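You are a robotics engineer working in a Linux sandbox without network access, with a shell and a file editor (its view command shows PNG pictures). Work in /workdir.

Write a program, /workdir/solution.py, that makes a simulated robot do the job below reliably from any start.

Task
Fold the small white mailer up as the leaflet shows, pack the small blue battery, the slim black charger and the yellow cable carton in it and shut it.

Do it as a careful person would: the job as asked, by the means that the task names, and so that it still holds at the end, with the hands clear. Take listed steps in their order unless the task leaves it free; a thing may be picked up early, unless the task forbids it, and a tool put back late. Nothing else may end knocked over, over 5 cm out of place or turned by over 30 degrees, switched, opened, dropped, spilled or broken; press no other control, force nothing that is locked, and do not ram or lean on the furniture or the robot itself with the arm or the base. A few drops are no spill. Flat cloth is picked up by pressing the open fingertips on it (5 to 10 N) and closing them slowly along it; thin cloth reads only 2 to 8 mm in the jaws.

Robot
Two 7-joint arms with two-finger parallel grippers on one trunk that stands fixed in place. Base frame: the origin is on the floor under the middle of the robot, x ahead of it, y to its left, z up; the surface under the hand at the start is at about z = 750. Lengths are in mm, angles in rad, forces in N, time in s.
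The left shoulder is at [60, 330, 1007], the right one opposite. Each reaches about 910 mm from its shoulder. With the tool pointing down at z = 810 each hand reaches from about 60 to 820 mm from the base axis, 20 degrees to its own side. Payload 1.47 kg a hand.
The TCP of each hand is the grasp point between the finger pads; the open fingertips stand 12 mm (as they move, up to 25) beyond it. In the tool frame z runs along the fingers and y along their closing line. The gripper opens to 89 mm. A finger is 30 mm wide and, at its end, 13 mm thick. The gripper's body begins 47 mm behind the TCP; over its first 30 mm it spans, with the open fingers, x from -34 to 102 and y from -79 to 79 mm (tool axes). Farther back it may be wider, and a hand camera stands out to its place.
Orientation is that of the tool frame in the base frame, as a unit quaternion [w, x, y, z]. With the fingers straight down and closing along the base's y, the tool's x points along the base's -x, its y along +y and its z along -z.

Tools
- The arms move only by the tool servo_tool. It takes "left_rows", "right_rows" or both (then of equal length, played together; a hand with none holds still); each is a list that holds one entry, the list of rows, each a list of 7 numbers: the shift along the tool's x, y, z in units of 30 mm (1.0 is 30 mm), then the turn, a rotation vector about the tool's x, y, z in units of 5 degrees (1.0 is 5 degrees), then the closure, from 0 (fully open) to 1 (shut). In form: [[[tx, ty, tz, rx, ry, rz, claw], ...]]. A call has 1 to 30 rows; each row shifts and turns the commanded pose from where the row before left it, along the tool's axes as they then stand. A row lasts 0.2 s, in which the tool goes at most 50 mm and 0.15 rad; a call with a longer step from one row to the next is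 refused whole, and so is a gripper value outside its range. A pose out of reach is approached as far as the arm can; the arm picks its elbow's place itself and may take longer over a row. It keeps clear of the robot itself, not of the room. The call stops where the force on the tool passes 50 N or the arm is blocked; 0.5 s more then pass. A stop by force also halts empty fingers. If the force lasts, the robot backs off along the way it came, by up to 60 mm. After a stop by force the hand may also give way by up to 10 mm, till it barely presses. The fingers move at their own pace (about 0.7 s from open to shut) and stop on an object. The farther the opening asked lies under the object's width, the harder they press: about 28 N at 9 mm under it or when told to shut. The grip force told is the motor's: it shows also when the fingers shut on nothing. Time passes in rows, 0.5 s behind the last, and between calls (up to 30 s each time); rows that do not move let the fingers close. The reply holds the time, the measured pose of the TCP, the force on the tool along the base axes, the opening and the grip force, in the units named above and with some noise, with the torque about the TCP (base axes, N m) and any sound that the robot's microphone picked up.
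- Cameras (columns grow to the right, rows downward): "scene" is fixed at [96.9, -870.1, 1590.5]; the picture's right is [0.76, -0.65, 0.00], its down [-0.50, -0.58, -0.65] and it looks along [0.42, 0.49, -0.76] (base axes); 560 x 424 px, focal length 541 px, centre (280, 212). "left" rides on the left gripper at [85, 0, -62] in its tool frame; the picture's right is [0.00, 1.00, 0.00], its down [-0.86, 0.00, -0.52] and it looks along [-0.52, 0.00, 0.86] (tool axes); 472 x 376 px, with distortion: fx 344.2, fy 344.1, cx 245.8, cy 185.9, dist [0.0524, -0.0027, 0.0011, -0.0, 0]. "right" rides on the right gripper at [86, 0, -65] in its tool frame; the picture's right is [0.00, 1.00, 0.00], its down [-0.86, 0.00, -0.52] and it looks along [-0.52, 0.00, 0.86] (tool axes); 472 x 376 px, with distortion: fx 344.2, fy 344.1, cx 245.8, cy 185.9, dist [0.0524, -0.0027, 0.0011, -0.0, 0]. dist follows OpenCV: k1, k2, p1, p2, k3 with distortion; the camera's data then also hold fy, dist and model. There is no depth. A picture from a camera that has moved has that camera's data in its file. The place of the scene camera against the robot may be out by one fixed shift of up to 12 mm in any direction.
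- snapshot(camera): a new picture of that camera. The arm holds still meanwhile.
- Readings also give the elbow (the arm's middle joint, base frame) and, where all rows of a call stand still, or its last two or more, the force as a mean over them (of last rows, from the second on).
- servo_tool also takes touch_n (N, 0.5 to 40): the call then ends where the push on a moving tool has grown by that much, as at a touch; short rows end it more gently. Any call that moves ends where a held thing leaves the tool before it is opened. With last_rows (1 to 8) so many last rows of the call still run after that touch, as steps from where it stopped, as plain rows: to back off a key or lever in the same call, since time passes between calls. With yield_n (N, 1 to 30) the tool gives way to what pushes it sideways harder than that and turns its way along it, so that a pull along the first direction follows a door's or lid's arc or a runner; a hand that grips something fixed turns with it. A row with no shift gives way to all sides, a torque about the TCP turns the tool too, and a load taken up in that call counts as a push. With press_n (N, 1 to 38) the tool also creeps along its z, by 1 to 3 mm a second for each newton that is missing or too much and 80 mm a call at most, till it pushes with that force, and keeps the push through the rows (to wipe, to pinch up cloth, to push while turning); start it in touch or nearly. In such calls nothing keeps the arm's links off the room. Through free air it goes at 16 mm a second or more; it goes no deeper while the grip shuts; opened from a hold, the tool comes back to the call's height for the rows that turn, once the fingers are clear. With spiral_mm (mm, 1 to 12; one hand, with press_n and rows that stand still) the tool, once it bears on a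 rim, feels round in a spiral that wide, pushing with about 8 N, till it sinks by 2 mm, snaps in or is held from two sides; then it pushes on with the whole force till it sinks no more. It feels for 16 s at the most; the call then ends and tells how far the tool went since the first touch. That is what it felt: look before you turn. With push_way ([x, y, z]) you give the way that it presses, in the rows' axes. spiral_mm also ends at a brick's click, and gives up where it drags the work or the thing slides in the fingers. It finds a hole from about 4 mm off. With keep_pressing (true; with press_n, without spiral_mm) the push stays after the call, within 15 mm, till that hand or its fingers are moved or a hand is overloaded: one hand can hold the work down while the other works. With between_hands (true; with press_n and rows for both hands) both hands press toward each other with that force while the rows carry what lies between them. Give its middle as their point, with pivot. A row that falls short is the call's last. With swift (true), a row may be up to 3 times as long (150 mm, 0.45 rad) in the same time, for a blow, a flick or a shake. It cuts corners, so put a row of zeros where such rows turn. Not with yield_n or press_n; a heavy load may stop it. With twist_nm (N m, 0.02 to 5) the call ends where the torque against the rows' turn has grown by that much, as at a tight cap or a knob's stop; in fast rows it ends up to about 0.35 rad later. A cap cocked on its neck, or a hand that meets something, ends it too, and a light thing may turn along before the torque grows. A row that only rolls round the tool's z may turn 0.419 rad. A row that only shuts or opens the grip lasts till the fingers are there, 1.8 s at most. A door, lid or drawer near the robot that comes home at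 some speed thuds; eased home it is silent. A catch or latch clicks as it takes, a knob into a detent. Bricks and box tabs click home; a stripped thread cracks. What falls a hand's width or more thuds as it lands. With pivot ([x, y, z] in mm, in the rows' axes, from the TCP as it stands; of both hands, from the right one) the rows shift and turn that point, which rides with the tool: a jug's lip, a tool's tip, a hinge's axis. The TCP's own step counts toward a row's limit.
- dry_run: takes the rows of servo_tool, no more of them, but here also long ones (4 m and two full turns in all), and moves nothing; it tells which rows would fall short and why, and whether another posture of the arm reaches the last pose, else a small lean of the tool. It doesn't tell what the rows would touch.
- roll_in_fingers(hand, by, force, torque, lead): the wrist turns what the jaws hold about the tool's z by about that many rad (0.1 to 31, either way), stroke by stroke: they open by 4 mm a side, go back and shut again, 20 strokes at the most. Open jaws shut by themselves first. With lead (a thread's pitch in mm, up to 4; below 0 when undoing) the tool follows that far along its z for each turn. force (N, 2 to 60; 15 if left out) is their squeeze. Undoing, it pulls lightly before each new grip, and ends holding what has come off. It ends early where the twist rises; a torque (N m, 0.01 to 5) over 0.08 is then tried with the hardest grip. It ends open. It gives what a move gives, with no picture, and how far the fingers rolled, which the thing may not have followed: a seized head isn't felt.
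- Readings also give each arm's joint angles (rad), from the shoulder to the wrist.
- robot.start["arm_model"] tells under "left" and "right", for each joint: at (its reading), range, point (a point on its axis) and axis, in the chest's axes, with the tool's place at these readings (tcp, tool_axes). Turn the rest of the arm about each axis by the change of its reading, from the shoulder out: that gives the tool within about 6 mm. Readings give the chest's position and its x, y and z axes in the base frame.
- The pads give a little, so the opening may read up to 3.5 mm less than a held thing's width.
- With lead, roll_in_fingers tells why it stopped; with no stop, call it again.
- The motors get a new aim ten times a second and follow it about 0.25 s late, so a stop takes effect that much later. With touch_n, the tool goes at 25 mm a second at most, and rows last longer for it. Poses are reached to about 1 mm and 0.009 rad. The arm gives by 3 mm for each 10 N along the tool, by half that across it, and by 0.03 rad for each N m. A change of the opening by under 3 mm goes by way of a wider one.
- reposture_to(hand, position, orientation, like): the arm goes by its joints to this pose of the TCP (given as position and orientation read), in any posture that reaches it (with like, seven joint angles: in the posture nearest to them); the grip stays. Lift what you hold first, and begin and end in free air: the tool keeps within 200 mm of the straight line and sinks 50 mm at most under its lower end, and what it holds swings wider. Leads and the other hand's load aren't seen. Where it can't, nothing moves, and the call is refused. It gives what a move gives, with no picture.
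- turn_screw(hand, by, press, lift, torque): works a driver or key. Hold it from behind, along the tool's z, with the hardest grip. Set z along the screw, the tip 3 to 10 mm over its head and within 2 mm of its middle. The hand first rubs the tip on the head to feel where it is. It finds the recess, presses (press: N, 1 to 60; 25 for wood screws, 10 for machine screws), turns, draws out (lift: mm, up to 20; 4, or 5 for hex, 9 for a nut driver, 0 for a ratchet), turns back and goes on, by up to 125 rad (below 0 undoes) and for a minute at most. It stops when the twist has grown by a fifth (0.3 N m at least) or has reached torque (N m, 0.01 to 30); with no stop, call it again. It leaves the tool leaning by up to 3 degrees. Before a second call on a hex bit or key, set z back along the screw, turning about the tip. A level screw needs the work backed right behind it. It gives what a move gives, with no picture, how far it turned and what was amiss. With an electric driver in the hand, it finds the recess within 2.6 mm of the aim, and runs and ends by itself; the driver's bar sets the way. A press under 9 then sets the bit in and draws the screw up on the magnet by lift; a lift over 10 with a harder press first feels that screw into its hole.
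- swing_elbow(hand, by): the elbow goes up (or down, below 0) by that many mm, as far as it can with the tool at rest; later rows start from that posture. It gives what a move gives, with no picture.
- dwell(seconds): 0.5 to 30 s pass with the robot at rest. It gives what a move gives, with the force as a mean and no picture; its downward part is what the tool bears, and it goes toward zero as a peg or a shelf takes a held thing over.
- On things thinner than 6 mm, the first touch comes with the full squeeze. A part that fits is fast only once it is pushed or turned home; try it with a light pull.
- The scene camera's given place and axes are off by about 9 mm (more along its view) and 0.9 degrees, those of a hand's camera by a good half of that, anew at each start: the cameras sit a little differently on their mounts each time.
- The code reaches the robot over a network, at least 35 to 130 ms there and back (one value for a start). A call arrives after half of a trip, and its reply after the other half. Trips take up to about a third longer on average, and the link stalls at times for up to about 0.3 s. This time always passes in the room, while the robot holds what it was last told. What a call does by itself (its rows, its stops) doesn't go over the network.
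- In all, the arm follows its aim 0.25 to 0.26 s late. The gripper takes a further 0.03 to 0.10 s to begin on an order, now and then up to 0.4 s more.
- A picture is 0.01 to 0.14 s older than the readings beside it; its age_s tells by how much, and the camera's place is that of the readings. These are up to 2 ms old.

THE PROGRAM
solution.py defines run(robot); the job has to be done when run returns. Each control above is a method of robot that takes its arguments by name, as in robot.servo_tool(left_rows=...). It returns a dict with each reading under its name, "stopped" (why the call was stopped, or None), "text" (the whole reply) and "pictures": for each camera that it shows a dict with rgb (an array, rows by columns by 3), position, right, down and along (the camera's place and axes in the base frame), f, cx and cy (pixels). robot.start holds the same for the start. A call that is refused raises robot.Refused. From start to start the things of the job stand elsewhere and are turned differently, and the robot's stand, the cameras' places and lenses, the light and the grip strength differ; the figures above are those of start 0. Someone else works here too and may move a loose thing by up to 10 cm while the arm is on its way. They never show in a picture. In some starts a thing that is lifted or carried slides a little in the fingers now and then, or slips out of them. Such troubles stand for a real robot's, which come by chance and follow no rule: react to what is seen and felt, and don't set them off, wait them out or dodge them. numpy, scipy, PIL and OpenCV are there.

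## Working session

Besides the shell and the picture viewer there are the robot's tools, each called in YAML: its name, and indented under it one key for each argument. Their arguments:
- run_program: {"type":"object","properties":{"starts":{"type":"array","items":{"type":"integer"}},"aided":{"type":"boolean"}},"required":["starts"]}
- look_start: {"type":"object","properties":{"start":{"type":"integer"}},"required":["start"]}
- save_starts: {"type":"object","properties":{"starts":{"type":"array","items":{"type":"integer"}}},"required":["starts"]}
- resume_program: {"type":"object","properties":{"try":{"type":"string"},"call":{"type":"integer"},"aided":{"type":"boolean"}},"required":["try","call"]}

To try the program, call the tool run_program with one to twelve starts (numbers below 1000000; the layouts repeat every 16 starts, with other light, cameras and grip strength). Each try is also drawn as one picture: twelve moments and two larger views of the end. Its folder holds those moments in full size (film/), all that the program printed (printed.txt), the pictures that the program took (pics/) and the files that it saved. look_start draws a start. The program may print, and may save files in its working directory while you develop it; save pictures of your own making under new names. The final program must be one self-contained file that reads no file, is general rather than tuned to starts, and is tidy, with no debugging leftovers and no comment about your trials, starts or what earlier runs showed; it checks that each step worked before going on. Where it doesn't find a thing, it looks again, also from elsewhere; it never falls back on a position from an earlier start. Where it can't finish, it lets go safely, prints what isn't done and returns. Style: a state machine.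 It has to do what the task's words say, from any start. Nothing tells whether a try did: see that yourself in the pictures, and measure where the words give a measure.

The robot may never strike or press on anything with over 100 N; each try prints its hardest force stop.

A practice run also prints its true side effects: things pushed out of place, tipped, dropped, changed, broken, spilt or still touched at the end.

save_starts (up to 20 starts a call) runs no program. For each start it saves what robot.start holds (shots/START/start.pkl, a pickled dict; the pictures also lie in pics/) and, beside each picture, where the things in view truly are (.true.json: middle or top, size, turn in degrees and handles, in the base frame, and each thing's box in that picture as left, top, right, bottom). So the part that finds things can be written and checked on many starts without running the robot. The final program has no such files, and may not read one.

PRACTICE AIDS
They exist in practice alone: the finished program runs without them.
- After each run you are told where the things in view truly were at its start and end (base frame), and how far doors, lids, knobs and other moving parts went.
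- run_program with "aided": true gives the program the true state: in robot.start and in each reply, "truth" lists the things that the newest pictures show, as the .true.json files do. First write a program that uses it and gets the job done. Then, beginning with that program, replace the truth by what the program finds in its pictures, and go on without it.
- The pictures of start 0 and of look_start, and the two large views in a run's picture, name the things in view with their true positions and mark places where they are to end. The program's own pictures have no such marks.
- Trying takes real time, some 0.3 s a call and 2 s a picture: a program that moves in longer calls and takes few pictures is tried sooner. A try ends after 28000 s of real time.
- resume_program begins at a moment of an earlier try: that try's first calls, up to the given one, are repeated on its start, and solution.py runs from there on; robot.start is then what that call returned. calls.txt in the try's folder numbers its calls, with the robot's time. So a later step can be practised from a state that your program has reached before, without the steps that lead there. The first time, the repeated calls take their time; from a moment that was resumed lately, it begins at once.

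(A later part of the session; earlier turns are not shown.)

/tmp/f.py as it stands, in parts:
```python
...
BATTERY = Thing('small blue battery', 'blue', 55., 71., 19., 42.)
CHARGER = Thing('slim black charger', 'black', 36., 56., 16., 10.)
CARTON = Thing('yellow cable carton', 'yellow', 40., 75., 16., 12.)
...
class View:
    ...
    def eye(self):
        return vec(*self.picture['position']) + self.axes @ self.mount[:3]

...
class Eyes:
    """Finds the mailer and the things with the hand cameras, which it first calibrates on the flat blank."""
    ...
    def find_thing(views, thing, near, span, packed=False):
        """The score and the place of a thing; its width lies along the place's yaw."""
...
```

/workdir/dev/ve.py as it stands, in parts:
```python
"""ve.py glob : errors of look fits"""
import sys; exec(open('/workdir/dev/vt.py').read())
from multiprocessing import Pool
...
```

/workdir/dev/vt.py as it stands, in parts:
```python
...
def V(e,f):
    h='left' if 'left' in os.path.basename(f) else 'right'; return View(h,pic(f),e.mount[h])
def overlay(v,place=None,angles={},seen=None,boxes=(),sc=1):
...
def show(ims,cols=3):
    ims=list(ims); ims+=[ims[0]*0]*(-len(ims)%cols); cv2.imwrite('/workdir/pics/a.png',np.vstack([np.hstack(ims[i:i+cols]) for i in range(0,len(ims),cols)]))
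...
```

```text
truly, at the end (base frame, mm): small white mailer left wall top middle [379.0, 38.0, 815.0], turned to 87.8 degrees (shut 90.0, open 0.0); small white mailer left outer wall middle [379.0, 41.0, 783.0], turned to 89.6 degrees (shut 90.0, open 0.0); small white mailer left lid wing middle [382.0, 30.0, 789.0], turned to 90.0 degrees (shut 90.0, open 0.0); small white mailer left inner wall middle [379.0, 34.0, 784.0], turned to 91.6 degrees (shut 90.0, open 0.0); small white mailer left front ear middle [347.0, 38.0, 784.0], turned to 89.4 degrees (shut 90.0, open 0.0); small white mailer right wall top middle [379.0, -132.0, 814.0], turned to 92.5 degrees (shut 90.0, open 0.0); small white mailer lid middle [381.0, -47.0, 812.0], turned to 92.6 degrees (shut 90.0, open 0.0); small white mailer right outer wall middle [379.0, -136.0, 783.0], turned to 89.6 degrees (shut 90.0, open 0.0); small white mailer right lid wing middle [382.0, -124.0, 789.0], turned to 90.5 degrees (shut 90.0, open 0.0); small white mailer right front ear middle [347.0, -132.0, 784.0], turned to 89.5 degrees (shut 90.0, open 0.0); small white mailer right inner wall middle [379.0, -129.0, 784.0], turned to 86.9 degrees (shut 90.0, open 0.0); small white mailer back wall middle [431.0, -47.0, 783.0], turned to 90.0 degrees (shut 90.0, open 0.0); small white mailer tuck flap middle [331.0, -47.0, 782.0], turned to 86.7 degrees (shut 90.0, open 0.0); small white mailer front wall middle [325.0, -47.0, 783.0], turned to 84.5 degrees (shut 90.0, open 0.0); mailer leaflet middle [544.0, -620.0, 883.0], turned -90.0 degrees
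truly, parts that move: small white mailer right front ear turns from 90 (shut) to 0 (open) degrees: -0 at the start, -24.1 to 172 on the way, 89.5 at the end; small white mailer front wall turns from 90 (shut) to 0 (open) degrees: 0 at the start, 0 to 145.9 on the way, 84.5 at the end; small white mailer tuck flap turns from 90 (shut) to 0 (open) degrees: -0 at the start, -0.5 to 114.6 on the way, 86.7 at the end; small white mailer left lid wing turns from 90 (shut) to 0 (open) degrees: 0 at the start, 0 to 172 on the way, 90 at the end; small white mailer right outer wall turns from 90 (shut) to 0 (open) degrees: -0 at the start, -0 to 90.7 on the way, 89.6 at the end; small white mailer lid turns from 90 (shut) to 0 (open) degrees: -0 at the start, -5.9 to 92.7 on the way, 92.6 at the end; small white mailer left front ear turns from 90 (shut) to 0 (open) degrees: -0 at the start, -24.1 to 172 on the way, 89.4 at the end; small white mailer right lid wing turns from 90 (shut) to 0 (open) degrees: 0 at the start, 0 to 172 on the way, 90.5 at the end
The mailer is folded, packed and shut.

start 158: the program ran to its end; ended at 679 s after 342 calls; force stops 0; side effects: none; picture: runs/081_start158/film.png
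truly, at the start (base frame, mm): small white mailer middle [480.0, -29.0, 751.0], turned -63.0 degrees; small blue battery middle [563.0, 220.0, 759.0], turned 41.0 degrees; small white mailer inside top [484.0, -27.0, 753.0], turned -63.0 degrees; slim black charger middle [561.0, -391.0, 758.0], turned 63.0 degrees; yellow cable carton middle [655.0, -299.0, 758.0], turned 7.0 degrees; small white mailer left outer wall middle [426.0, 78.0, 751.0], turned to -0.0 degrees (shut 90.0, open 0.0); small white mailer left back ear middle [505.0, 104.0, 751.0], turned to 0.0 degrees (shut 90.0, open 0.0); small white mailer left wall top middle [411.0, 109.0, 751.0], turned to -0.0 degrees (shut 90.0, open 0.0); small white mailer left inner wall middle [396.0, 140.0, 751.0], turned to -0.0 degrees (shut 90.0, open 0.0); small white mailer left front ear middle [359.0, 30.0, 751.0], turned to -0.0 degrees (shut 90.0, open 0.0); small white mailer back wall middle [555.0, 8.0, 751.0], turned to -0.0 degrees (shut 90.0, open 0.0); small white mailer front wall middle [406.0, -66.0, 751.0], turned to 0.0 degrees (shut 90.0, open 0.0); small white mailer left lid wing middle [582.0, 134.0, 751.0], turned to 0.0 degrees (shut 90.0, open 0.0); small white mailer lid middle [627.0, 45.0, 751.0], turned to -0.0 degrees (shut 90.0, open 0.0); small white mailer right back ear middle [601.0, -89.0, 751.0], turned to 0.0 degrees (shut 90.0, open 0.0); small white mailer right outer wall middle [534.0, -136.0, 751.0], turned to -0.0 degrees (shut 90.0, open 0.0)
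truly, at the end (base frame, mm): small white mailer left wall top middle [380.0, 37.0, 815.0], turned to 86.5 degrees (shut 90.0, open 0.0); small white mailer left outer wall middle [380.0, 41.0, 783.0], turned to 89.6 degrees (shut 90.0, open 0.0); small white mailer left lid wing middle [382.0, 29.0, 789.0], turned to 90.6 degrees (shut 90.0, open 0.0); small white mailer left inner wall middle [380.0, 34.0, 784.0], turned to 92.8 degrees (shut 90.0, open 0.0); small white mailer left front ear middle [348.0, 38.0, 784.0], turned to 89.4 degrees (shut 90.0, open 0.0); small white mailer right wall top middle [377.0, -133.0, 814.0], turned to 93.5 degrees (shut 90.0, open 0.0); small white mailer lid middle [379.0, -48.0, 812.0], turned to 92.1 degrees (shut 90.0, open 0.0); small white mailer right outer wall middle [377.0, -136.0, 783.0], turned to 89.6 degrees (shut 90.0, open 0.0); small white mailer right lid wing middle [379.0, -124.0, 789.0], turned to 90.7 degrees (shut 90.0, open 0.0); small white mailer right front ear middle [345.0, -132.0, 784.0], turned to 89.4 degrees (shut 90.0, open 0.0); small white mailer right inner wall middle [377.0, -129.0, 783.0], turned to 85.8 degrees (shut 90.0, open 0.0); small white mailer back wall middle [430.0, -49.0, 783.0], turned to 90.5 degrees (shut 90.0, open 0.0); small white mailer tuck flap middle [330.0, -47.0, 782.0], turned to 87.3 degrees (shut 90.0, open 0.0); small white mailer front wall middle [324.0, -47.0, 783.0], turned to 84.6 degrees (shut 90.0, open 0.0); mailer leaflet middle [595.0, -655.0, 883.0], turned -90.0 degrees
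truly, parts that move: small white mailer left outer wall turns from 90 (shut) to 0 (open) degrees: -0 at the start, -0 to 90.7 on the way, 89.6 at the end; small white mailer left back ear turns from 90 (shut) to 0 (open) degrees: 0 at the start, -38.1 to 172 on the way, 89.5 at the end; small white mailer left wall top turns from 90 (shut) to 0 (open) degrees: -0 at the start, -0 to 96.2 on the way, 86.5 at the end; small white mailer left inner wall turns from 90 (shut) to 0 (open) degrees: -0 at the start, -0 to 105 on the way, 92.8 at the end; small white mailer left front ear turns from 90 (shut) to 0 (open) degrees: -0 at the start, -0 to 172 on the way, 89.4 at the end; small white mailer back wall turns from 90 (shut) to 0 (open) degrees: -0 at the start, -0 to 151.9 on the way, 90.5 at the end; small white mailer front wall turns from 90 (shut) to 0 (open) degrees: 0 at the start, 0 to 132.1 on the way, 84.6 at the end; small white mailer left lid wing turns from 90 (shut) to 0 (open) degrees: 0 at the start, 0 to 172 on the way, 90.6 at the end
The mailer is folded, packed and shut.

start 159: the program ran to its end; ended at 704 s after 354 calls; force stops 0; side effects: none; picture: runs/081_start159/film.png
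truly, at the start (base frame, mm): small white mailer middle [478.0, 22.0, 751.0], turned -81.0 degrees; small blue battery middle [532.0, 260.0, 759.0], turned 156.0 degrees; small white mailer inside top [482.0, 23.0, 753.0], turned -81.0 degrees; slim black charger middle [591.0, -328.0, 758.0], turned 149.0 degrees; yellow cable carton middle [651.0, -177.0, 758.0], turned -46.0 degrees; small white mailer left wall top middle [454.0, 175.0, 752.0], turned to 0.0 degrees (shut 90.0, open 0.0); small white mailer left inner wall middle [449.0, 209.0, 752.0], turned to 0.0 degrees (shut 90.0, open 0.0); small white mailer left outer wall middle [459.0, 141.0, 752.0], turned to 0.0 degrees (shut 90.0, open 0.0); small white mailer left front ear middle [381.0, 116.0, 751.0], turned to 0.0 degrees (shut 90.0, open 0.0); small white mailer left back ear middle [542.0, 141.0, 751.0], turned to 0.0 degrees (shut 90.0, open 0.0); small white mailer right inner wall middle [506.0, -164.0, 752.0], turned to 0.0 degrees (shut 90.0, open 0.0); small white mailer right front ear middle [413.0, -97.0, 751.0], turned to 0.0 degrees (shut 90.0, open 0.0); small white mailer right wall top middle [501.0, -131.0, 752.0], turned to 0.0 degrees (shut 90.0, open 0.0); small white mailer front wall middle [396.0, 10.0, 751.0], turned to 0.0 degrees (shut 90.0, open 0.0); red switch of the socket block middle [430.0, 405.0, 778.0], turned to -12.0 degrees (shut -12.0, open 12.0); small white mailer right outer wall middle [496.0, -96.0, 752.0], turned to 0.0 degrees (shut 90.0, open 0.0)
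truly, at the end (base frame, mm): small white mailer left wall top middle [385.0, 87.0, 815.0], turned to 90.0 degrees (shut 90.0, open 0.0); small white mailer left outer wall middle [385.0, 91.0, 783.0], turned to 89.6 degrees (shut 90.0, open 0.0); small white mailer left lid wing middle [387.0, 79.0, 789.0], turned to 90.7 degrees (shut 90.0, open 0.0); small white mailer left inner wall middle [385.0, 84.0, 784.0], turned to 89.3 degrees (shut 90.0, open 0.0); small white mailer left front ear middle [354.0, 88.0, 783.0], turned to 89.4 degrees (shut 90.0, open 0.0); small white mailer right wall top middle [381.0, -83.0, 814.0], turned to 94.1 degrees (shut 90.0, open 0.0); small white mailer lid middle [384.0, 2.0, 812.0], turned to 92.2 degrees (shut 90.0, open 0.0); small white mailer right outer wall middle [381.0, -86.0, 783.0], turned to 89.6 degrees (shut 90.0, open 0.0); small white mailer right lid wing middle [383.0, -74.0, 789.0], turned to 91.0 degrees (shut 90.0, open 0.0); small white mailer right front ear middle [349.0, -82.0, 783.0], turned to 89.4 degrees (shut 90.0, open 0.0); small white mailer right inner wall middle [381.0, -79.0, 783.0], turned to 85.3 degrees (shut 90.0, open 0.0); small white mailer back wall middle [434.0, 1.0, 783.0], turned to 90.5 degrees (shut 90.0, open 0.0); small white mailer tuck flap middle [335.0, 3.0, 782.0], turned to 87.2 degrees (shut 90.0, open 0.0); small white mailer front wall middle [329.0, 4.0, 783.0], turned to 84.8 degrees (shut 90.0, open 0.0)
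truly, parts that move: small white mailer left wall top turns from 90 (shut) to 0 (open) degrees: 0 at the start, -1 to 96.7 on the way, 90 at the end; small white mailer left inner wall turns from 90 (shut) to 0 (open) degrees: 0 at the start, -0.6 to 108.7 on the way, 89.3 at the end; small white mailer left outer wall turns from 90 (shut) to 0 (open) degrees: 0 at the start, -0.1 to 90.7 on the way, 89.6 at the end; small white mailer left front ear turns from 90 (shut) to 0 (open) degrees: 0 at the start, -40.3 to 172 on the way, 89.4 at the end; small white mailer left back ear turns from 90 (shut) to 0 (open) degrees: 0 at the start, -44 to 172 on the way, 89.4 at the end; small white mailer right inner wall turns from 90 (shut) to 0 (open) degrees: 0 at the start, -0.1 to 101.4 on the way, 85.3 at the end; small white mailer right front ear turns from 90 (shut) to 0 (open) degrees: 0 at the start, -40.3 to 172 on the way, 89.4 at the end; small white mailer right wall top turns from 90 (shut) to 0 (open) degrees: 0 at the start, -1 to 96.7 on the way, 94.1 at the end
The mailer is folded, packed and shut.

start 161: the program ran to its end; ended at 695 s after 345 calls; force stops 0; side effects: none; picture: runs/081_start161/film.png
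truly, at the start (base frame, mm): small white mailer middle [592.0, -20.0, 751.0], turned 159.0 degrees; small blue battery middle [719.0, 205.0, 759.0], turned -171.0 degrees; small white mailer inside top [591.0, -24.0, 753.0], turned 159.0 degrees; slim black charger middle [636.0, -304.0, 758.0], turned 56.0 degrees; yellow cable carton middle [799.0, -206.0, 758.0], turned -159.0 degrees; small white mailer right inner wall middle [416.0, 47.0, 751.0], turned to -0.0 degrees (shut 90.0, open 0.0); small white mailer right wall top middle [448.0, 35.0, 751.0], turned to -0.0 degrees (shut 90.0, open 0.0); small white mailer right front ear middle [521.0, 94.0, 751.0], turned to -0.0 degrees (shut 90.0, open 0.0); small white mailer right outer wall middle [480.0, 22.0, 751.0], turned to -0.0 degrees (shut 90.0, open 0.0); small white mailer right lid wing middle [440.0, -138.0, 751.0], turned to 0.0 degrees (shut 90.0, open 0.0); small white mailer tuck flap middle [507.0, -247.0, 751.0], turned to -0.0 degrees (shut 90.0, open 0.0); small white mailer right back ear middle [463.0, -58.0, 751.0], turned to 0.0 degrees (shut 90.0, open 0.0); small white mailer lid middle [534.0, -174.0, 751.0], turned to -0.0 degrees (shut 90.0, open 0.0); small white mailer front wall middle [622.0, 57.0, 751.0], turned to 0.0 degrees (shut 90.0, open 0.0); small white mailer back wall middle [563.0, -98.0, 751.0], turned to -0.0 degrees (shut 90.0, open 0.0); small white mailer left lid wing middle [628.0, -209.0, 751.0], turned to 0.0 degrees (shut 90.0, open 0.0)
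truly, at the end (base frame, mm): small white mailer left wall top middle [437.0, 100.0, 815.0], turned to 85.7 degrees (shut 90.0, open 0.0); small white mailer left outer wall middle [437.0, 103.0, 783.0], turned to 89.5 degrees (shut 90.0, open 0.0); small white mailer left lid wing middle [442.0, 92.0, 789.0], turned to 89.4 degrees (shut 90.0, open 0.0); small white mailer left inner wall middle [437.0, 96.0, 784.0], turned to 93.6 degrees (shut 90.0, open 0.0); small white mailer left front ear middle [406.0, 99.0, 784.0], turned to 89.4 degrees (shut 90.0, open 0.0); small white mailer right wall top middle [439.0, -71.0, 814.0], turned to 92.6 degrees (shut 90.0, open 0.0); small white mailer lid middle [441.0, 14.0, 812.0], turned to 93.8 degrees (shut 90.0, open 0.0); small white mailer right outer wall middle [439.0, -74.0, 783.0], turned to 89.5 degrees (shut 90.0, open 0.0); small white mailer right lid wing middle [443.0, -63.0, 789.0], turned to 90.0 degrees (shut 90.0, open 0.0); small white mailer right front ear middle [408.0, -71.0, 784.0], turned to 89.4 degrees (shut 90.0, open 0.0); small white mailer right inner wall middle [439.0, -67.0, 784.0], turned to 86.7 degrees (shut 90.0, open 0.0); small white mailer back wall middle [491.0, 15.0, 783.0], turned to 88.8 degrees (shut 90.0, open 0.0); small white mailer tuck flap middle [391.0, 14.0, 782.0], turned to 85.3 degrees (shut 90.0, open 0.0); small white mailer front wall middle [384.0, 14.0, 783.0], turned to 84.4 degrees (shut 90.0, open 0.0)
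truly, parts that move: small white mailer right inner wall turns from 90 (shut) to 0 (open) degrees: -0 at the start, -0.1 to 108.3 on the way, 86.7 at the end; small white mailer right wall top turns from 90 (shut) to 0 (open) degrees: -0 at the start, -1.1 to 95.9 on the way, 92.6 at the end; small white mailer right front ear turns from 90 (shut) to 0 (open) degrees: -0 at the start, -26.7 to 172 on the way, 89.4 at the end; small white mailer right outer wall turns from 90 (shut) to 0 (open) degrees: -0 at the start, -0 to 90.7 on the way, 89.5 at the end; small white mailer right lid wing turns from 90 (shut) to 0 (open) degrees: 0 at the start, 0 to 172 on the way, 90 at the end; small white mailer tuck flap turns from 90 (shut) to 0 (open) degrees: -0 at the start, -1.1 to 112.6 on the way, 85.3 at the end; small white mailer right back ear turns from 90 (shut) to 0 (open) degrees: 0 at the start, -39.7 to 172 on the way, 89.4 at the end; small white mailer lid turns from 90 (shut) to 0 (open) degrees: -0 at the start, -5 to 93.9 on the way, 93.8 at the end
The mailer is folded, packed and shut.

start 163: the program ran to its end; ended at 909 s after 391 calls; force stops 0; side effects: none; picture: runs/081_start163/film.png
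truly, at the start (base frame, mm): small white mailer middle [473.0, -58.0, 751.0], turned -69.0 degrees; small blue battery middle [569.0, 198.0, 759.0], turned -42.0 degrees; small white mailer inside top [477.0, -56.0, 753.0], turned -69.0 degrees; slim black charger middle [677.0, -167.0, 758.0], turned -6.0 degrees; yellow cable carton middle [684.0, -325.0, 758.0], turned -42.0 degrees; small white mailer left wall top middle [417.0, 86.0, 751.0], turned to -0.0 degrees (shut 90.0, open 0.0); small white mailer left outer wall middle [429.0, 54.0, 751.0], turned to -0.0 degrees (shut 90.0, open 0.0); small white mailer left inner wall middle [404.0, 118.0, 751.0], turned to -0.0 degrees (shut 90.0, open 0.0); small white mailer left front ear middle [358.0, 13.0, 751.0], turned to -0.0 degrees (shut 90.0, open 0.0); small white mailer left back ear middle [510.0, 72.0, 751.0], turned to 0.0 degrees (shut 90.0, open 0.0); small white mailer front wall middle [396.0, -88.0, 751.0], turned to 0.0 degrees (shut 90.0, open 0.0); small white mailer back wall middle [551.0, -27.0, 751.0], turned to -0.0 degrees (shut 90.0, open 0.0); small white mailer right front ear middle [436.0, -188.0, 751.0], turned to -0.0 degrees (shut 90.0, open 0.0); small white mailer left lid wing middle [590.0, 95.0, 751.0], turned to 0.0 degrees (shut 90.0, open 0.0); small white mailer right wall top middle [530.0, -202.0, 751.0], turned to -0.0 degrees (shut 90.0, open 0.0); small white mailer right inner wall middle [542.0, -234.0, 751.0], turned to -0.0 degrees (shut 90.0, open 0.0)
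truly, at the end (base frame, mm): small white mailer left wall top middle [380.0, 39.0, 815.0], turned to 89.8 degrees (shut 90.0, open 0.0); small white mailer left outer wall middle [380.0, 42.0, 783.0], turned to 89.6 degrees (shut 90.0, open 0.0); small white mailer left lid wing middle [382.0, 30.0, 789.0], turned to 90.1 degrees (shut 90.0, open 0.0); small white mailer left inner wall middle [380.0, 35.0, 784.0], turned to 89.5 degrees (shut 90.0, open 0.0); small white mailer left front ear middle [348.0, 39.0, 784.0], turned to 89.4 degrees (shut 90.0, open 0.0); small white mailer right wall top middle [380.0, -132.0, 814.0], turned to 91.1 degrees (shut 90.0, open 0.0); small white mailer lid middle [381.0, -47.0, 812.0], turned to 92.0 degrees (shut 90.0, open 0.0); small white mailer right outer wall middle [380.0, -135.0, 783.0], turned to 89.6 degrees (shut 90.0, open 0.0); small white mailer right lid wing middle [382.0, -123.0, 789.0], turned to 91.0 degrees (shut 90.0, open 0.0); small white mailer right front ear middle [348.0, -132.0, 784.0], turned to 89.7 degrees (shut 90.0, open 0.0); small white mailer right inner wall middle [380.0, -128.0, 784.0], turned to 88.2 degrees (shut 90.0, open 0.0); small white mailer back wall middle [431.0, -47.0, 783.0], turned to 90.6 degrees (shut 90.0, open 0.0); small white mailer tuck flap middle [331.0, -46.0, 782.0], turned to 87.4 degrees (shut 90.0, open 0.0); small white mailer front wall middle [325.0, -46.0, 783.0], turned to 84.1 degrees (shut 90.0, open 0.0); mailer leaflet middle [601.0, -613.0, 883.0], turned -95.0 degrees
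truly, parts that move: small white mailer left wall top turns from 90 (shut) to 0 (open) degrees: -0 at the start, -0 to 94.6 on the way, 89.8 at the end; small white mailer left outer wall turns from 90 (shut) to 0 (open) degrees: -0 at the start, -0 to 90.8 on the way, 89.6 at the end; small white mailer left inner wall turns from 90 (shut) to 0 (open) degrees: -0 at the start, -0 to 101.7 on the way, 89.5 at the end; small white mailer left front ear turns from 90 (shut) to 0 (open) degrees: -0 at the start, -2.1 to 172 on the way, 89.4 at the end; small white mailer left back ear turns from 90 (shut) to 0 (open) degrees: 0 at the start, -40.4 to 172 on the way, 89.5 at the end; small white mailer front wall turns from 90 (shut) to 0 (open) degrees: 0 at the start, 0 to 135.8 on the way, 84.1 at the end; small white mailer back wall turns from 90 (shut) to 0 (open) degrees: -0 at the start, -0 to 152.6 on the way, 90.6 at the end; small white mailer right front ear turns from 90 (shut) to 0 (open) degrees: -0 at the start, -2.1 to 172 on the way, 89.7 at the end
Trouble in "fold the right side": the side wall was not in the fingers
The mailer is folded, packed and shut.

start 165: the program ran to its end; ended at 720 s after 376 calls; force stops 0; side effects: none; picture: runs/081_start165/film.png
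truly, at the start (base frame, mm): small white mailer middle [436.0, 34.0, 751.0], turned -84.0 degrees; small blue battery middle [587.0, 328.0, 759.0], turned -5.0 degrees; small white mailer inside top [440.0, 34.0, 753.0], turned -84.0 degrees; slim black charger middle [631.0, -311.0, 758.0], turned -91.0 degrees; yellow cable carton middle [707.0, -158.0, 758.0], turned -111.0 degrees; small white mailer left wall top middle [420.0, 188.0, 751.0], turned to -0.0 degrees (shut 90.0, open 0.0); small white mailer left outer wall middle [424.0, 153.0, 751.0], turned to -0.0 degrees (shut 90.0, open 0.0); small white mailer left inner wall middle [417.0, 221.0, 751.0], turned to -0.0 degrees (shut 90.0, open 0.0); small white mailer left back ear middle [506.0, 149.0, 751.0], turned to 0.0 degrees (shut 90.0, open 0.0); small white mailer left front ear middle [344.0, 132.0, 751.0], turned to -0.0 degrees (shut 90.0, open 0.0); small white mailer right inner wall middle [456.0, -154.0, 751.0], turned to -0.0 degrees (shut 90.0, open 0.0); small white mailer right wall top middle [453.0, -120.0, 751.0], turned to -0.0 degrees (shut 90.0, open 0.0); small white mailer back wall middle [519.0, 42.0, 751.0], turned to -0.0 degrees (shut 90.0, open 0.0); small white mailer left lid wing middle [589.0, 150.0, 751.0], turned to 0.0 degrees (shut 90.0, open 0.0); small white mailer front wall middle [354.0, 25.0, 751.0], turned to 0.0 degrees (shut 90.0, open 0.0); small white mailer right outer wall middle [449.0, -86.0, 751.0], turned to -0.0 degrees (shut 90.0, open 0.0)
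truly, at the end (base frame, mm): small white mailer left wall top middle [401.0, 95.0, 815.0], turned to 88.9 degrees (shut 90.0, open 0.0); small white mailer left outer wall middle [402.0, 98.0, 783.0], turned to 89.5 degrees (shut 90.0, open 0.0); small white mailer left lid wing middle [404.0, 87.0, 789.0], turned to 89.9 degrees (shut 90.0, open 0.0); small white mailer left inner wall middle [401.0, 91.0, 784.0], turned to 90.4 degrees (shut 90.0, open 0.0); small white mailer left front ear middle [370.0, 96.0, 784.0], turned to 89.4 degrees (shut 90.0, open 0.0); small white mailer right wall top middle [398.0, -75.0, 814.0], turned to 93.7 degrees (shut 90.0, open 0.0); small white mailer lid middle [401.0, 10.0, 812.0], turned to 92.9 degrees (shut 90.0, open 0.0); small white mailer right outer wall middle [397.0, -79.0, 783.0], turned to 89.6 degrees (shut 90.0, open 0.0); small white mailer right lid wing middle [401.0, -67.0, 789.0], turned to 90.5 degrees (shut 90.0, open 0.0); small white mailer right front ear middle [366.0, -75.0, 784.0], turned to 89.4 degrees (shut 90.0, open 0.0); small white mailer right inner wall middle [398.0, -72.0, 783.0], turned to 85.7 degrees (shut 90.0, open 0.0); small white mailer back wall middle [451.0, 9.0, 783.0], turned to 89.7 degrees (shut 90.0, open 0.0); small white mailer tuck flap middle [351.0, 11.0, 782.0], turned to 86.4 degrees (shut 90.0, open 0.0); small white mailer front wall middle [345.0, 11.0, 783.0], turned to 84.6 degrees (shut 90.0, open 0.0); mailer leaflet middle [648.0, -570.0, 883.0], turned -91.0 degrees
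truly, parts that move: small white mailer left wall top turns from 90 (shut) to 0 (open) degrees: -0 at the start, -0 to 96.5 on the way, 88.9 at the end; small white mailer left outer wall turns from 90 (shut) to 0 (open) degrees: -0 at the start, -0 to 90.7 on the way, 89.5 at the end; small white mailer left inner wall turns from 90 (shut) to 0 (open) degrees: -0 at the start, -0 to 108.9 on the way, 90.4 at the end; small white mailer left back ear turns from 90 (shut) to 0 (open) degrees: 0 at the start, -41 to 172 on the way, 89.4 at the end; small white mailer left front ear turns from 90 (shut) to 0 (open) degrees: -0 at the start, -39.3 to 172 on the way, 89.4 at the end; small white mailer right inner wall turns from 90 (shut) to 0 (open) degrees: -0 at the start, -0.2 to 108.8 on the way, 85.7 at the end; small white mailer right wall top turns from 90 (shut) to 0 (open) degrees: -0 at the start, -1.1 to 95.8 on the way, 93.7 at the end; small white mailer back wall turns from 90 (shut) to 0 (open) degrees: -0 at the start, -0 to 152.7 on the way, 89.7 at the end
Trouble in "pack the battery": the small blue battery is not in the fingers
The mailer is folded, packed and shut.

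start 166: the program ran to its end; ended at 704 s after 335 calls; force stops 0; side effects: none; picture: runs/081_start166/film.png
truly, at the start (base frame, mm): small white mailer middle [571.0, 96.0, 751.0], turned -50.0 degrees; small blue battery middle [681.0, 348.0, 759.0], turned 177.0 degrees; small white mailer inside top [574.0, 98.0, 753.0], turned -50.0 degrees; slim black charger middle [795.0, -64.0, 758.0], turned -29.0 degrees; yellow cable carton middle [789.0, -208.0, 758.0], turned -32.0 degrees; small white mailer right front ear middle [578.0, -39.0, 751.0], turned to -0.0 degrees (shut 90.0, open 0.0); small white mailer front wall middle [508.0, 42.0, 751.0], turned to 0.0 degrees (shut 90.0, open 0.0); small white mailer left inner wall middle [449.0, 240.0, 751.0], turned to -0.0 degrees (shut 90.0, open 0.0); small white mailer right outer wall middle [649.0, 4.0, 751.0], turned to -0.0 degrees (shut 90.0, open 0.0); small white mailer left wall top middle [471.0, 214.0, 751.0], turned to -0.0 degrees (shut 90.0, open 0.0); small white mailer left front ear middle [439.0, 125.0, 751.0], turned to -0.0 degrees (shut 90.0, open 0.0); small white mailer right wall top middle [671.0, -22.0, 751.0], turned to -0.0 degrees (shut 90.0, open 0.0); small white mailer left outer wall middle [493.0, 187.0, 751.0], turned to -0.0 degrees (shut 90.0, open 0.0); small white mailer right inner wall middle [693.0, -48.0, 751.0], turned to -0.0 degrees (shut 90.0, open 0.0); small white mailer left back ear middle [564.0, 230.0, 751.0], turned to 0.0 degrees (shut 90.0, open 0.0); red switch of the socket block middle [530.0, 455.0, 778.0], turned to -12.0 degrees (shut -12.0, open 12.0)
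truly, at the end (base frame, mm): small white mailer left wall top middle [450.0, 154.0, 815.0], turned to 88.4 degrees (shut 90.0, open 0.0); small white mailer left outer wall middle [451.0, 157.0, 783.0], turned to 89.5 degrees (shut 90.0, open 0.0); small white mailer left lid wing middle [452.0, 146.0, 789.0], turned to 89.8 degrees (shut 90.0, open 0.0); small white mailer left inner wall middle [450.0, 150.0, 784.0], turned to 90.9 degrees (shut 90.0, open 0.0); small white mailer left front ear middle [418.0, 156.0, 784.0], turned to 89.4 degrees (shut 90.0, open 0.0); small white mailer right wall top middle [438.0, -16.0, 814.0], turned to 91.4 degrees (shut 90.0, open 0.0); small white mailer lid middle [445.0, 69.0, 812.0], turned to 92.6 degrees (shut 90.0, open 0.0); small white mailer right outer wall middle [437.0, -19.0, 783.0], turned to 89.5 degrees (shut 90.0, open 0.0); small white mailer right lid wing middle [441.0, -8.0, 789.0], turned to 90.1 degrees (shut 90.0, open 0.0); small white mailer right inner wall middle [438.0, -12.0, 784.0], turned to 88.0 degrees (shut 90.0, open 0.0); small white mailer right front ear middle [406.0, -13.0, 784.0], turned to 89.4 degrees (shut 90.0, open 0.0); small white mailer back wall middle [495.0, 65.0, 783.0], turned to 90.0 degrees (shut 90.0, open 0.0); small white mailer tuck flap middle [396.0, 73.0, 782.0], turned to 86.7 degrees (shut 90.0, open 0.0); small white mailer front wall middle [389.0, 73.0, 783.0], turned to 84.1 degrees (shut 90.0, open 0.0)
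truly, parts that move: small white mailer right front ear turns from 90 (shut) to 0 (open) degrees: -0 at the start, -28.5 to 172 on the way, 89.4 at the end; small white mailer front wall turns from 90 (shut) to 0 (open) degrees: 0 at the start, 0 to 147.6 on the way, 84.1 at the end; small white mailer left inner wall turns from 90 (shut) to 0 (open) degrees: -0 at the start, -0 to 108.6 on the way, 90.9 at the end; small white mailer right outer wall turns from 90 (shut) to 0 (open) degrees: -0 at the start, -0.1 to 90.7 on the way, 89.5 at the end; small white mailer left wall top turns from 90 (shut) to 0 (open) degrees: -0 at the start, -0 to 94.9 on the way, 88.4 at the end; small white mailer left front ear turns from 90 (shut) to 0 (open) degrees: -0 at the start, -28.5 to 172 on the way, 89.4 at the end; small white mailer right wall top turns from 90 (shut) to 0 (open) degrees: -0 at the start, -1.1 to 95.5 on the way, 91.4 at the end; small white mailer left outer wall turns from 90 (shut) to 0 (open) degrees: -0 at the start, -0 to 90.7 on the way, 89.5 at the end
The mailer is folded, packed and shut.

start 167: the program ran to its end; ended at 657 s after 340 calls; force stops 0; side effects: none; picture: runs/081_start167/film.png
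truly, at the start (base frame, mm): small white mailer middle [342.0, 128.0, 751.0], turned -119.0 degrees; small blue battery middle [525.0, 342.0, 759.0], turned 60.0 degrees; small white mailer inside top [346.0, 126.0, 753.0], turned -119.0 degrees; slim black charger middle [621.0, -92.0, 758.0], turned 51.0 degrees; yellow cable carton middle [520.0, -169.0, 758.0], turned -167.0 degrees; small white mailer right lid wing middle [437.0, -39.0, 751.0], turned to 0.0 degrees (shut 90.0, open 0.0); small white mailer left inner wall middle [434.0, 294.0, 751.0], turned to -0.0 degrees (shut 90.0, open 0.0); small white mailer left wall top middle [417.0, 264.0, 751.0], turned to -0.0 degrees (shut 90.0, open 0.0); small white mailer left outer wall middle [400.0, 233.0, 751.0], turned to -0.0 degrees (shut 90.0, open 0.0); small white mailer right back ear middle [361.0, -5.0, 751.0], turned to 0.0 degrees (shut 90.0, open 0.0); small white mailer left back ear middle [466.0, 183.0, 751.0], turned to 0.0 degrees (shut 90.0, open 0.0); small white mailer tuck flap middle [554.0, 11.0, 751.0], turned to -0.0 degrees (shut 90.0, open 0.0); small white mailer left front ear middle [323.0, 262.0, 751.0], turned to -0.0 degrees (shut 90.0, open 0.0); small white mailer lid middle [486.0, 49.0, 751.0], turned to -0.0 degrees (shut 90.0, open 0.0); small white mailer back wall middle [415.0, 88.0, 751.0], turned to -0.0 degrees (shut 90.0, open 0.0); small white mailer right wall top middle [267.0, -7.0, 751.0], turned to -0.0 degrees (shut 90.0, open 0.0)
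truly, at the end (base frame, mm): small white mailer left wall top middle [384.0, 172.0, 814.0], turned to 91.1 degrees (shut 90.0, open 0.0); small white mailer left outer wall middle [384.0, 176.0, 783.0], turned to 89.5 degrees (shut 90.0, open 0.0); small white mailer left lid wing middle [388.0, 164.0, 789.0], turned to 90.6 degrees (shut 90.0, open 0.0); small white mailer left inner wall middle [383.0, 169.0, 784.0], turned to 88.3 degrees (shut 90.0, open 0.0); small white mailer left front ear middle [352.0, 173.0, 784.0], turned to 89.4 degrees (shut 90.0, open 0.0); small white mailer right wall top middle [381.0, 2.0, 814.0], turned to 92.5 degrees (shut 90.0, open 0.0); small white mailer lid middle [385.0, 87.0, 812.0], turned to 94.0 degrees (shut 90.0, open 0.0); small white mailer right outer wall middle [381.0, -1.0, 783.0], turned to 89.5 degrees (shut 90.0, open 0.0); small white mailer right lid wing middle [385.0, 10.0, 789.0], turned to 90.4 degrees (shut 90.0, open 0.0); small white mailer right inner wall middle [381.0, 6.0, 784.0], turned to 86.8 degrees (shut 90.0, open 0.0); small white mailer right front ear middle [349.0, 3.0, 784.0], turned to 89.5 degrees (shut 90.0, open 0.0); small white mailer right back ear middle [411.0, 2.0, 782.0], turned to 89.4 degrees (shut 90.0, open 0.0); small white mailer back wall middle [435.0, 86.0, 783.0], turned to 88.6 degrees (shut 90.0, open 0.0); small white mailer tuck flap middle [335.0, 88.0, 782.0], turned to 85.2 degrees (shut 90.0, open 0.0); small white mailer front wall middle [328.0, 88.0, 783.0], turned to 84.3 degrees (shut 90.0, open 0.0); mailer leaflet middle [541.0, -461.0, 883.0], turned -89.0 degrees
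truly, parts that move: small white mailer right lid wing turns from 90 (shut) to 0 (open) degrees: 0 at the start, 0 to 172 on the way, 90.4 at the end; small white mailer left inner wall turns from 90 (shut) to 0 (open) degrees: -0 at the start, -0 to 107.7 on the way, 88.3 at the end; small white mailer left wall top turns from 90 (shut) to 0 (open) degrees: -0 at the start, -0 to 96.5 on the way, 91.1 at the end; small white mailer left outer wall turns from 90 (shut) to 0 (open) degrees: -0 at the start, -0 to 90.7 on the way, 89.5 at the end; small white mailer right back ear turns from 90 (shut) to 0 (open) degrees: 0 at the start, -47.6 to 172 on the way, 89.4 at the end; small white mailer left back ear turns from 90 (shut) to 0 (open) degrees: 0 at the start, -47.6 to 172 on the way, 89.4 at the end; small white mailer tuck flap turns from 90 (shut) to 0 (open) degrees: -0 at the start, -0.2 to 110.8 on the way, 85.2 at the end; small white mailer left front ear turns from 90 (shut) to 0 (open) degrees: -0 at the start, -0.2 to 172 on the way, 89.4 at the end
The mailer is folded, packed and shut.

start 169: the program ran to its end; ended at 800 s after 389 calls; force stops 0; side effects: none; picture: runs/081_start169/film.png
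truly, at the start (base frame, mm): small white mailer middle [613.0, 115.0, 751.0], turned 3.0 degrees; small blue battery middle [635.0, 436.0, 759.0], turned 129.0 degrees; small white mailer inside top [613.0, 119.0, 753.0], turned 3.0 degrees; slim black charger middle [742.0, -61.0, 758.0], turned -30.0 degrees; yellow cable carton middle [733.0, -169.0, 758.0], turned 28.0 degrees; small white mailer left lid wing middle [504.0, 273.0, 751.0], turned to 0.0 degrees (shut 90.0, open 0.0); small white mailer left back ear middle [501.0, 190.0, 751.0], turned to 0.0 degrees (shut 90.0, open 0.0); small white mailer lid middle [603.0, 280.0, 751.0], turned to -0.0 degrees (shut 90.0, open 0.0); small white mailer left wall top middle [459.0, 106.0, 751.0], turned to -0.0 degrees (shut 90.0, open 0.0); small white mailer left outer wall middle [494.0, 108.0, 751.0], turned to -0.0 degrees (shut 90.0, open 0.0); small white mailer back wall middle [608.0, 198.0, 751.0], turned to -0.0 degrees (shut 90.0, open 0.0); small white mailer left inner wall middle [425.0, 104.0, 751.0], turned to -0.0 degrees (shut 90.0, open 0.0); small white mailer tuck flap middle [599.0, 357.0, 751.0], turned to -0.0 degrees (shut 90.0, open 0.0); small white mailer left front ear middle [511.0, 28.0, 751.0], turned to -0.0 degrees (shut 90.0, open 0.0); small white mailer right lid wing middle [703.0, 285.0, 751.0], turned to 0.0 degrees (shut 90.0, open 0.0); small white mailer front wall middle [618.0, 33.0, 751.0], turned to 0.0 degrees (shut 90.0, open 0.0)
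truly, at the end (base frame, mm): small white mailer left wall top middle [443.0, 171.0, 815.0], turned to 89.3 degrees (shut 90.0, open 0.0); small white mailer left outer wall middle [443.0, 174.0, 783.0], turned to 89.5 degrees (shut 90.0, open 0.0); small white mailer left lid wing middle [447.0, 162.0, 789.0], turned to 90.2 degrees (shut 90.0, open 0.0); small white mailer left inner wall middle [443.0, 167.0, 784.0], turned to 90.1 degrees (shut 90.0, open 0.0); small white mailer left front ear middle [410.0, 171.0, 784.0], turned to 89.4 degrees (shut 90.0, open 0.0); small white mailer right wall top middle [442.0, 0.0, 815.0], turned to 88.4 degrees (shut 90.0, open 0.0); small white mailer lid middle [445.0, 85.0, 812.0], turned to 94.1 degrees (shut 90.0, open 0.0); small white mailer right outer wall middle [442.0, -3.0, 783.0], turned to 89.5 degrees (shut 90.0, open 0.0); small white mailer right lid wing middle [446.0, 8.0, 789.0], turned to 90.2 degrees (shut 90.0, open 0.0); small white mailer right inner wall middle [442.0, 4.0, 784.0], turned to 91.0 degrees (shut 90.0, open 0.0); small white mailer right back ear middle [471.0, 0.0, 782.0], turned to 89.4 degrees (shut 90.0, open 0.0); small white mailer right front ear middle [409.0, 0.0, 784.0], turned to 89.4 degrees (shut 90.0, open 0.0); small white mailer back wall middle [494.0, 85.0, 783.0], turned to 88.5 degrees (shut 90.0, open 0.0); small white mailer tuck flap middle [395.0, 86.0, 782.0], turned to 85.1 degrees (shut 90.0, open 0.0); small white mailer front wall middle [387.0, 86.0, 782.0], turned to 83.5 degrees (shut 90.0, open 0.0); mailer leaflet middle [689.0, -444.0, 883.0], turned -88.0 degrees
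truly, parts that move: small white mailer left lid wing turns from 90 (shut) to 0 (open) degrees: 0 at the start, 0 to 172 on the way, 90.2 at the end; small white mailer left back ear turns from 90 (shut) to 0 (open) degrees: 0 at the start, -51 to 172 on the way, 89.4 at the end; small white mailer lid turns from 90 (shut) to 0 (open) degrees: -0 at the start, -7.3 to 94.9 on the way, 94.1 at the end; small white mailer left wall top turns from 90 (shut) to 0 (open) degrees: -0 at the start, -0 to 97.3 on the way, 89.3 at the end; small white mailer left outer wall turns from 90 (shut) to 0 (open) degrees: -0 at the start, -0 to 90.4 on the way, 89.5 at the end; small white mailer back wall turns from 90 (shut) to 0 (open) degrees: -0 at the start, -0 to 155.6 on the way, 88.5 at the end; small white mailer left inner wall turns from 90 (shut) to 0 (open) degrees: -0 at the start, -0 to 107.9 on the way, 90.1 at the end; small white mailer tuck flap turns from 90 (shut) to 0 (open) degrees: -0 at the start, -0.9 to 110.1 on the way, 85.1 at the end
Trouble in "pack the charger": there was nothing under the fingers
Trouble in "pack the charger": the arm stopped (out of reach)
Trouble in "pack the charger": the arm stopped (out of reach)
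The mailer is folded, packed and shut.

start 171: the program ran to its end; ended at 743 s after 355 calls; force stops 0; side effects: none; picture: runs/081_start171/film.png
truly, at the start (base frame, mm): small white mailer middle [580.0, -80.0, 751.0], turned -83.0 degrees; small blue battery middle [708.0, 208.0, 759.0], turned 17.0 degrees; small white mailer inside top [584.0, -79.0, 753.0], turned -83.0 degrees; slim black charger middle [728.0, -272.0, 758.0], turned -133.0 degrees; yellow cable carton middle [795.0, -387.0, 758.0], turned -79.0 degrees; small white mailer left inner wall middle [555.0, 108.0, 751.0], turned to -0.0 degrees (shut 90.0, open 0.0); small white mailer left front ear middle [485.0, 17.0, 751.0], turned to -0.0 degrees (shut 90.0, open 0.0); small white mailer left wall top middle [560.0, 74.0, 751.0], turned to -0.0 degrees (shut 90.0, open 0.0); small white mailer left outer wall middle [564.0, 39.0, 751.0], turned to -0.0 degrees (shut 90.0, open 0.0); red switch of the socket block middle [530.0, 355.0, 778.0], turned to -12.0 degrees (shut -12.0, open 12.0); small white mailer left back ear middle [647.0, 37.0, 751.0], turned to 0.0 degrees (shut 90.0, open 0.0); small white mailer right front ear middle [512.0, -197.0, 751.0], turned to -0.0 degrees (shut 90.0, open 0.0); small white mailer front wall middle [498.0, -90.0, 751.0], turned to 0.0 degrees (shut 90.0, open 0.0); small white mailer right wall top middle [599.0, -233.0, 751.0], turned to -0.0 degrees (shut 90.0, open 0.0); small white mailer right inner wall middle [604.0, -267.0, 751.0], turned to -0.0 degrees (shut 90.0, open 0.0); small white mailer right outer wall middle [595.0, -199.0, 751.0], turned to -0.0 degrees (shut 90.0, open 0.0)
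truly, at the end (base frame, mm): small white mailer left wall top middle [439.0, 104.0, 815.0], turned to 89.6 degrees (shut 90.0, open 0.0); small white mailer left outer wall middle [439.0, 108.0, 783.0], turned to 89.5 degrees (shut 90.0, open 0.0); small white mailer left lid wing middle [442.0, 96.0, 789.0], turned to 90.7 degrees (shut 90.0, open 0.0); small white mailer left front ear middle [407.0, 104.0, 784.0], turned to 89.4 degrees (shut 90.0, open 0.0); small white mailer right wall top middle [439.0, -66.0, 814.0], turned to 92.2 degrees (shut 90.0, open 0.0); small white mailer lid middle [441.0, 19.0, 812.0], turned to 93.0 degrees (shut 90.0, open 0.0); small white mailer right outer wall middle [439.0, -70.0, 783.0], turned to 89.5 degrees (shut 90.0, open 0.0); small white mailer right lid wing middle [442.0, -58.0, 789.0], turned to 90.7 degrees (shut 90.0, open 0.0); small white mailer right front ear middle [407.0, -66.0, 784.0], turned to 89.5 degrees (shut 90.0, open 0.0); small white mailer right inner wall middle [439.0, -62.0, 784.0], turned to 87.1 degrees (shut 90.0, open 0.0); small white mailer back wall middle [491.0, 19.0, 783.0], turned to 89.7 degrees (shut 90.0, open 0.0); small white mailer tuck flap middle [391.0, 19.0, 782.0], turned to 86.3 degrees (shut 90.0, open 0.0); small white mailer front wall middle [384.0, 19.0, 783.0], turned to 84.3 degrees (shut 90.0, open 0.0)
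truly, parts that move: small white mailer left inner wall turns from 90 (shut) to 0 (open) degrees: -0 at the start, -0 to 108.3 on the way, 89.8 at the end; small white mailer left front ear turns from 90 (shut) to 0 (open) degrees: -0 at the start, -0 to 172 on the way, 89.4 at the end; small white mailer left wall top turns from 90 (shut) to 0 (open) degrees: -0 at the start, -0 to 97.2 on the way, 89.6 at the end; small white mailer left outer wall turns from 90 (shut) to 0 (open) degrees: -0 at the start, -0 to 90.7 on the way, 89.5 at the end; red switch of the socket block turns from -12 (shut) to 12 (open) degrees: -12 at the start, -12 to -12 on the way, -12 at the end; small white mailer left back ear turns from 90 (shut) to 0 (open) degrees: 0 at the start, -47.8 to 172 on the way, 89.4 at the end; small white mailer right front ear turns from 90 (shut) to 0 (open) degrees: -0 at the start, -0 to 172 on the way, 89.5 at the end; small white mailer front wall turns from 90 (shut) to 0 (open) degrees: 0 at the start, 0 to 131.7 on the way, 84.3 at the end
Trouble in "pack the cable carton": there was nothing under the fingers
The mailer is folded, packed and shut.
```

```bash
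cd /workdir; cat dev/sheet.py; python3 dev/sheet.py 081; grep -ih "hardest\|N$" runs/081_*/printed.txt | head -3
```

```text
"""sheet.py 078 : the last look into the box and the last picture of each try"""
import sys,glob,json,cv2,numpy as np
ims=[]
for r in sorted(glob.glob(f'/workdir/runs/{sys.argv[1]}_*'),key=lambda r:int(r.split('start')[1])):
    fs=sorted(f for f in glob.glob(r+'/pics/*.png') if 'scene' not in f); down=[f for f in fs if json.load(open(f[:-4]+'.json'))['along'][2]<-0.97]
    a=cv2.imread(down[-1])[90:330,96:396]; b=cv2.imread(fs[-1])[70:310,156:336]
    im=np.hstack([a,b]); cv2.putText(im,r.split('start')[1],(4,20),0,.7,(0,255,255),2); ims.append(im)
ims+=[ims[0]*0]*(-len(ims)%3); cv2.imwrite('/workdir/pics/a.png',np.vstack([np.hstack(ims[i:i+3]) for i in range(0,len(ims),3)]))
```

View /workdir/pics/a.png

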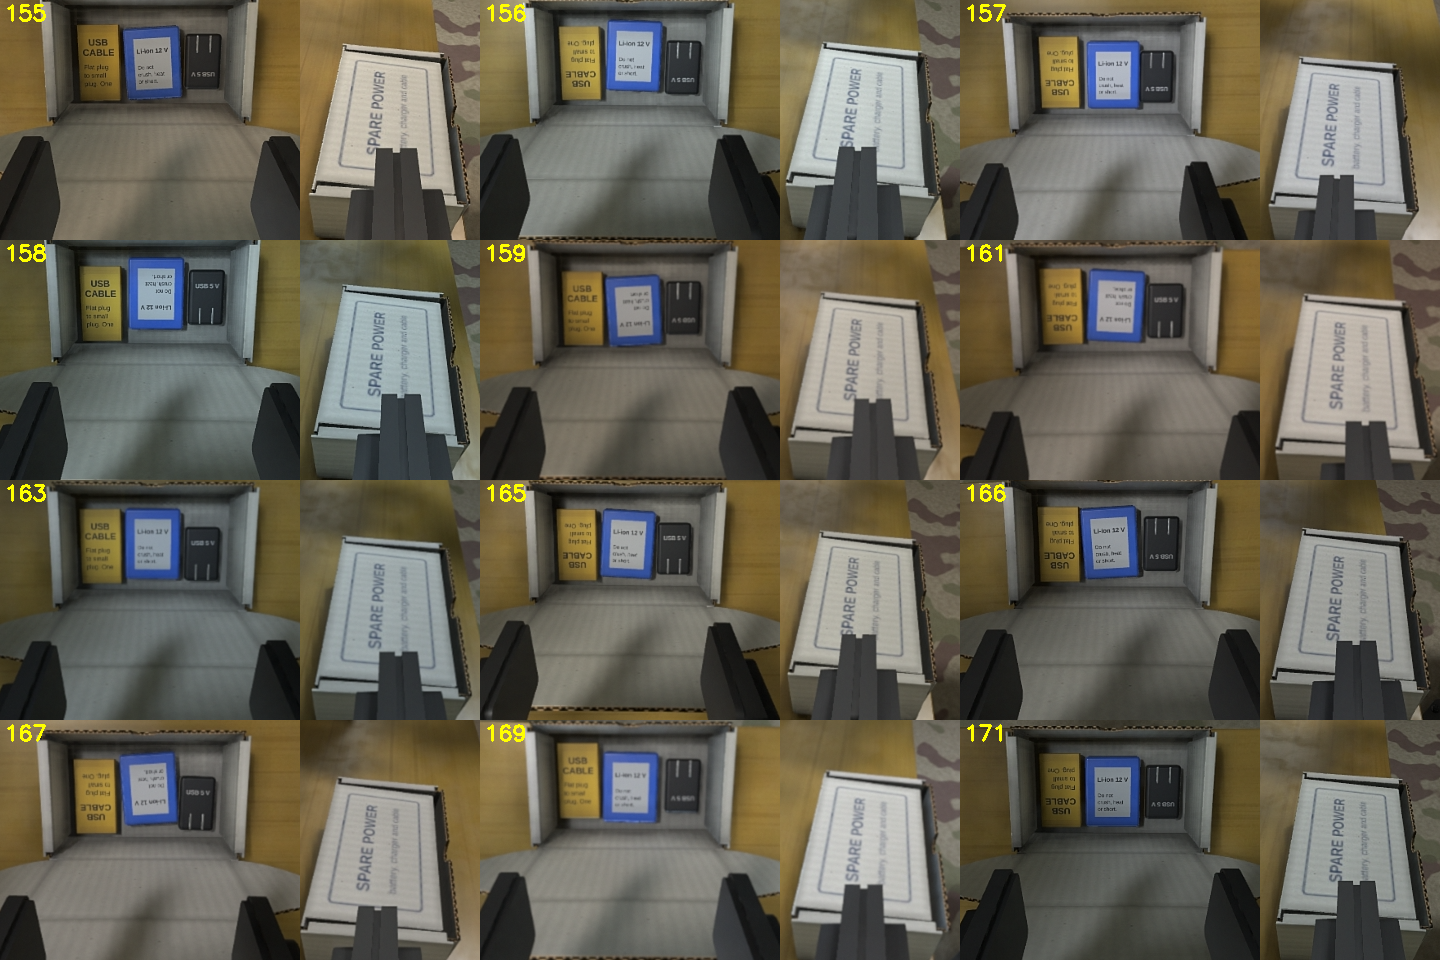

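```bash
cd /workdir; for s in 165 169 171; do echo "-- $s"; ls runs/081_start$s/pics | grep png | tr '\n' ' ' | sed 's/.png//g' | cut -c150-; echo; done; cat > dev/vq.py <<'E'
exec(open('/workdir/dev/vt.py').read())
log=lambda *a:None
run,things,lo,hi=sys.argv[1],[{'b':BATTERY,'c':CHARGER,'y':CARTON}[k] for k in sys.argv[2]],int(sys.argv[3]),int(sys.argv[4])
e=Eyes(None); ims=[]
for f in sorted(glob.glob(f'/workdir/runs/{run}/pics/*.png')):
    n=int(os.path.basename(f)[:3])
    if lo<=n<=hi and 'scene' not in f:
        v=V(e,f); out=[]
        for t in things:
            s,p=e.find_thing([v],t,(620,v.eye[1]),280); out.append((t.colour,round(s,2),np.round(p).tolist()))
        print(os.path.basename(f),np.round(v.eye).tolist(),out)
        im=overlay(v); cv2.putText(im,os.path.basename(f),(4,20),0,.6,(0,255,255),2); ims.append(cv2.resize(im,None,fx=.62,fy=.62))
show(ims[:15],5)
E
```

```text
-- 165
 169_left 208_left 216_right 254_left 255_right 259_right 268_right 275_right 280_right 286_right 298_right 304_right 309_right 315_left 327_left 328_right 334_left 340_left 346_left 353_right 361_left 367_left 374_left 381_right 387_right 391_right 424_left 

-- 169
eft 171_left 214_left 221_right 258_left 259_right 263_right 273_left 274_right 280_right 290_left 291_right 294_right 303_left 304_right 308_right 319_right 326_right 331_right 335_right 344_right 350_right 356_right 359_left 365_left 371_left 376_right 383_left 389_left 396_left 403_right 408_right 412_right 439_left 

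-- 171
 161_left 199_left 207_right 242_left 243_right 246_left 247_right 253_right 262_right 269_right 274_right 280_right 292_left 293_right 296_right 306_right 312_right 317_right 323_left 329_left 335_left 340_right 347_left 353_left 357_left 364_right 370_right 375_right 403_left 
```

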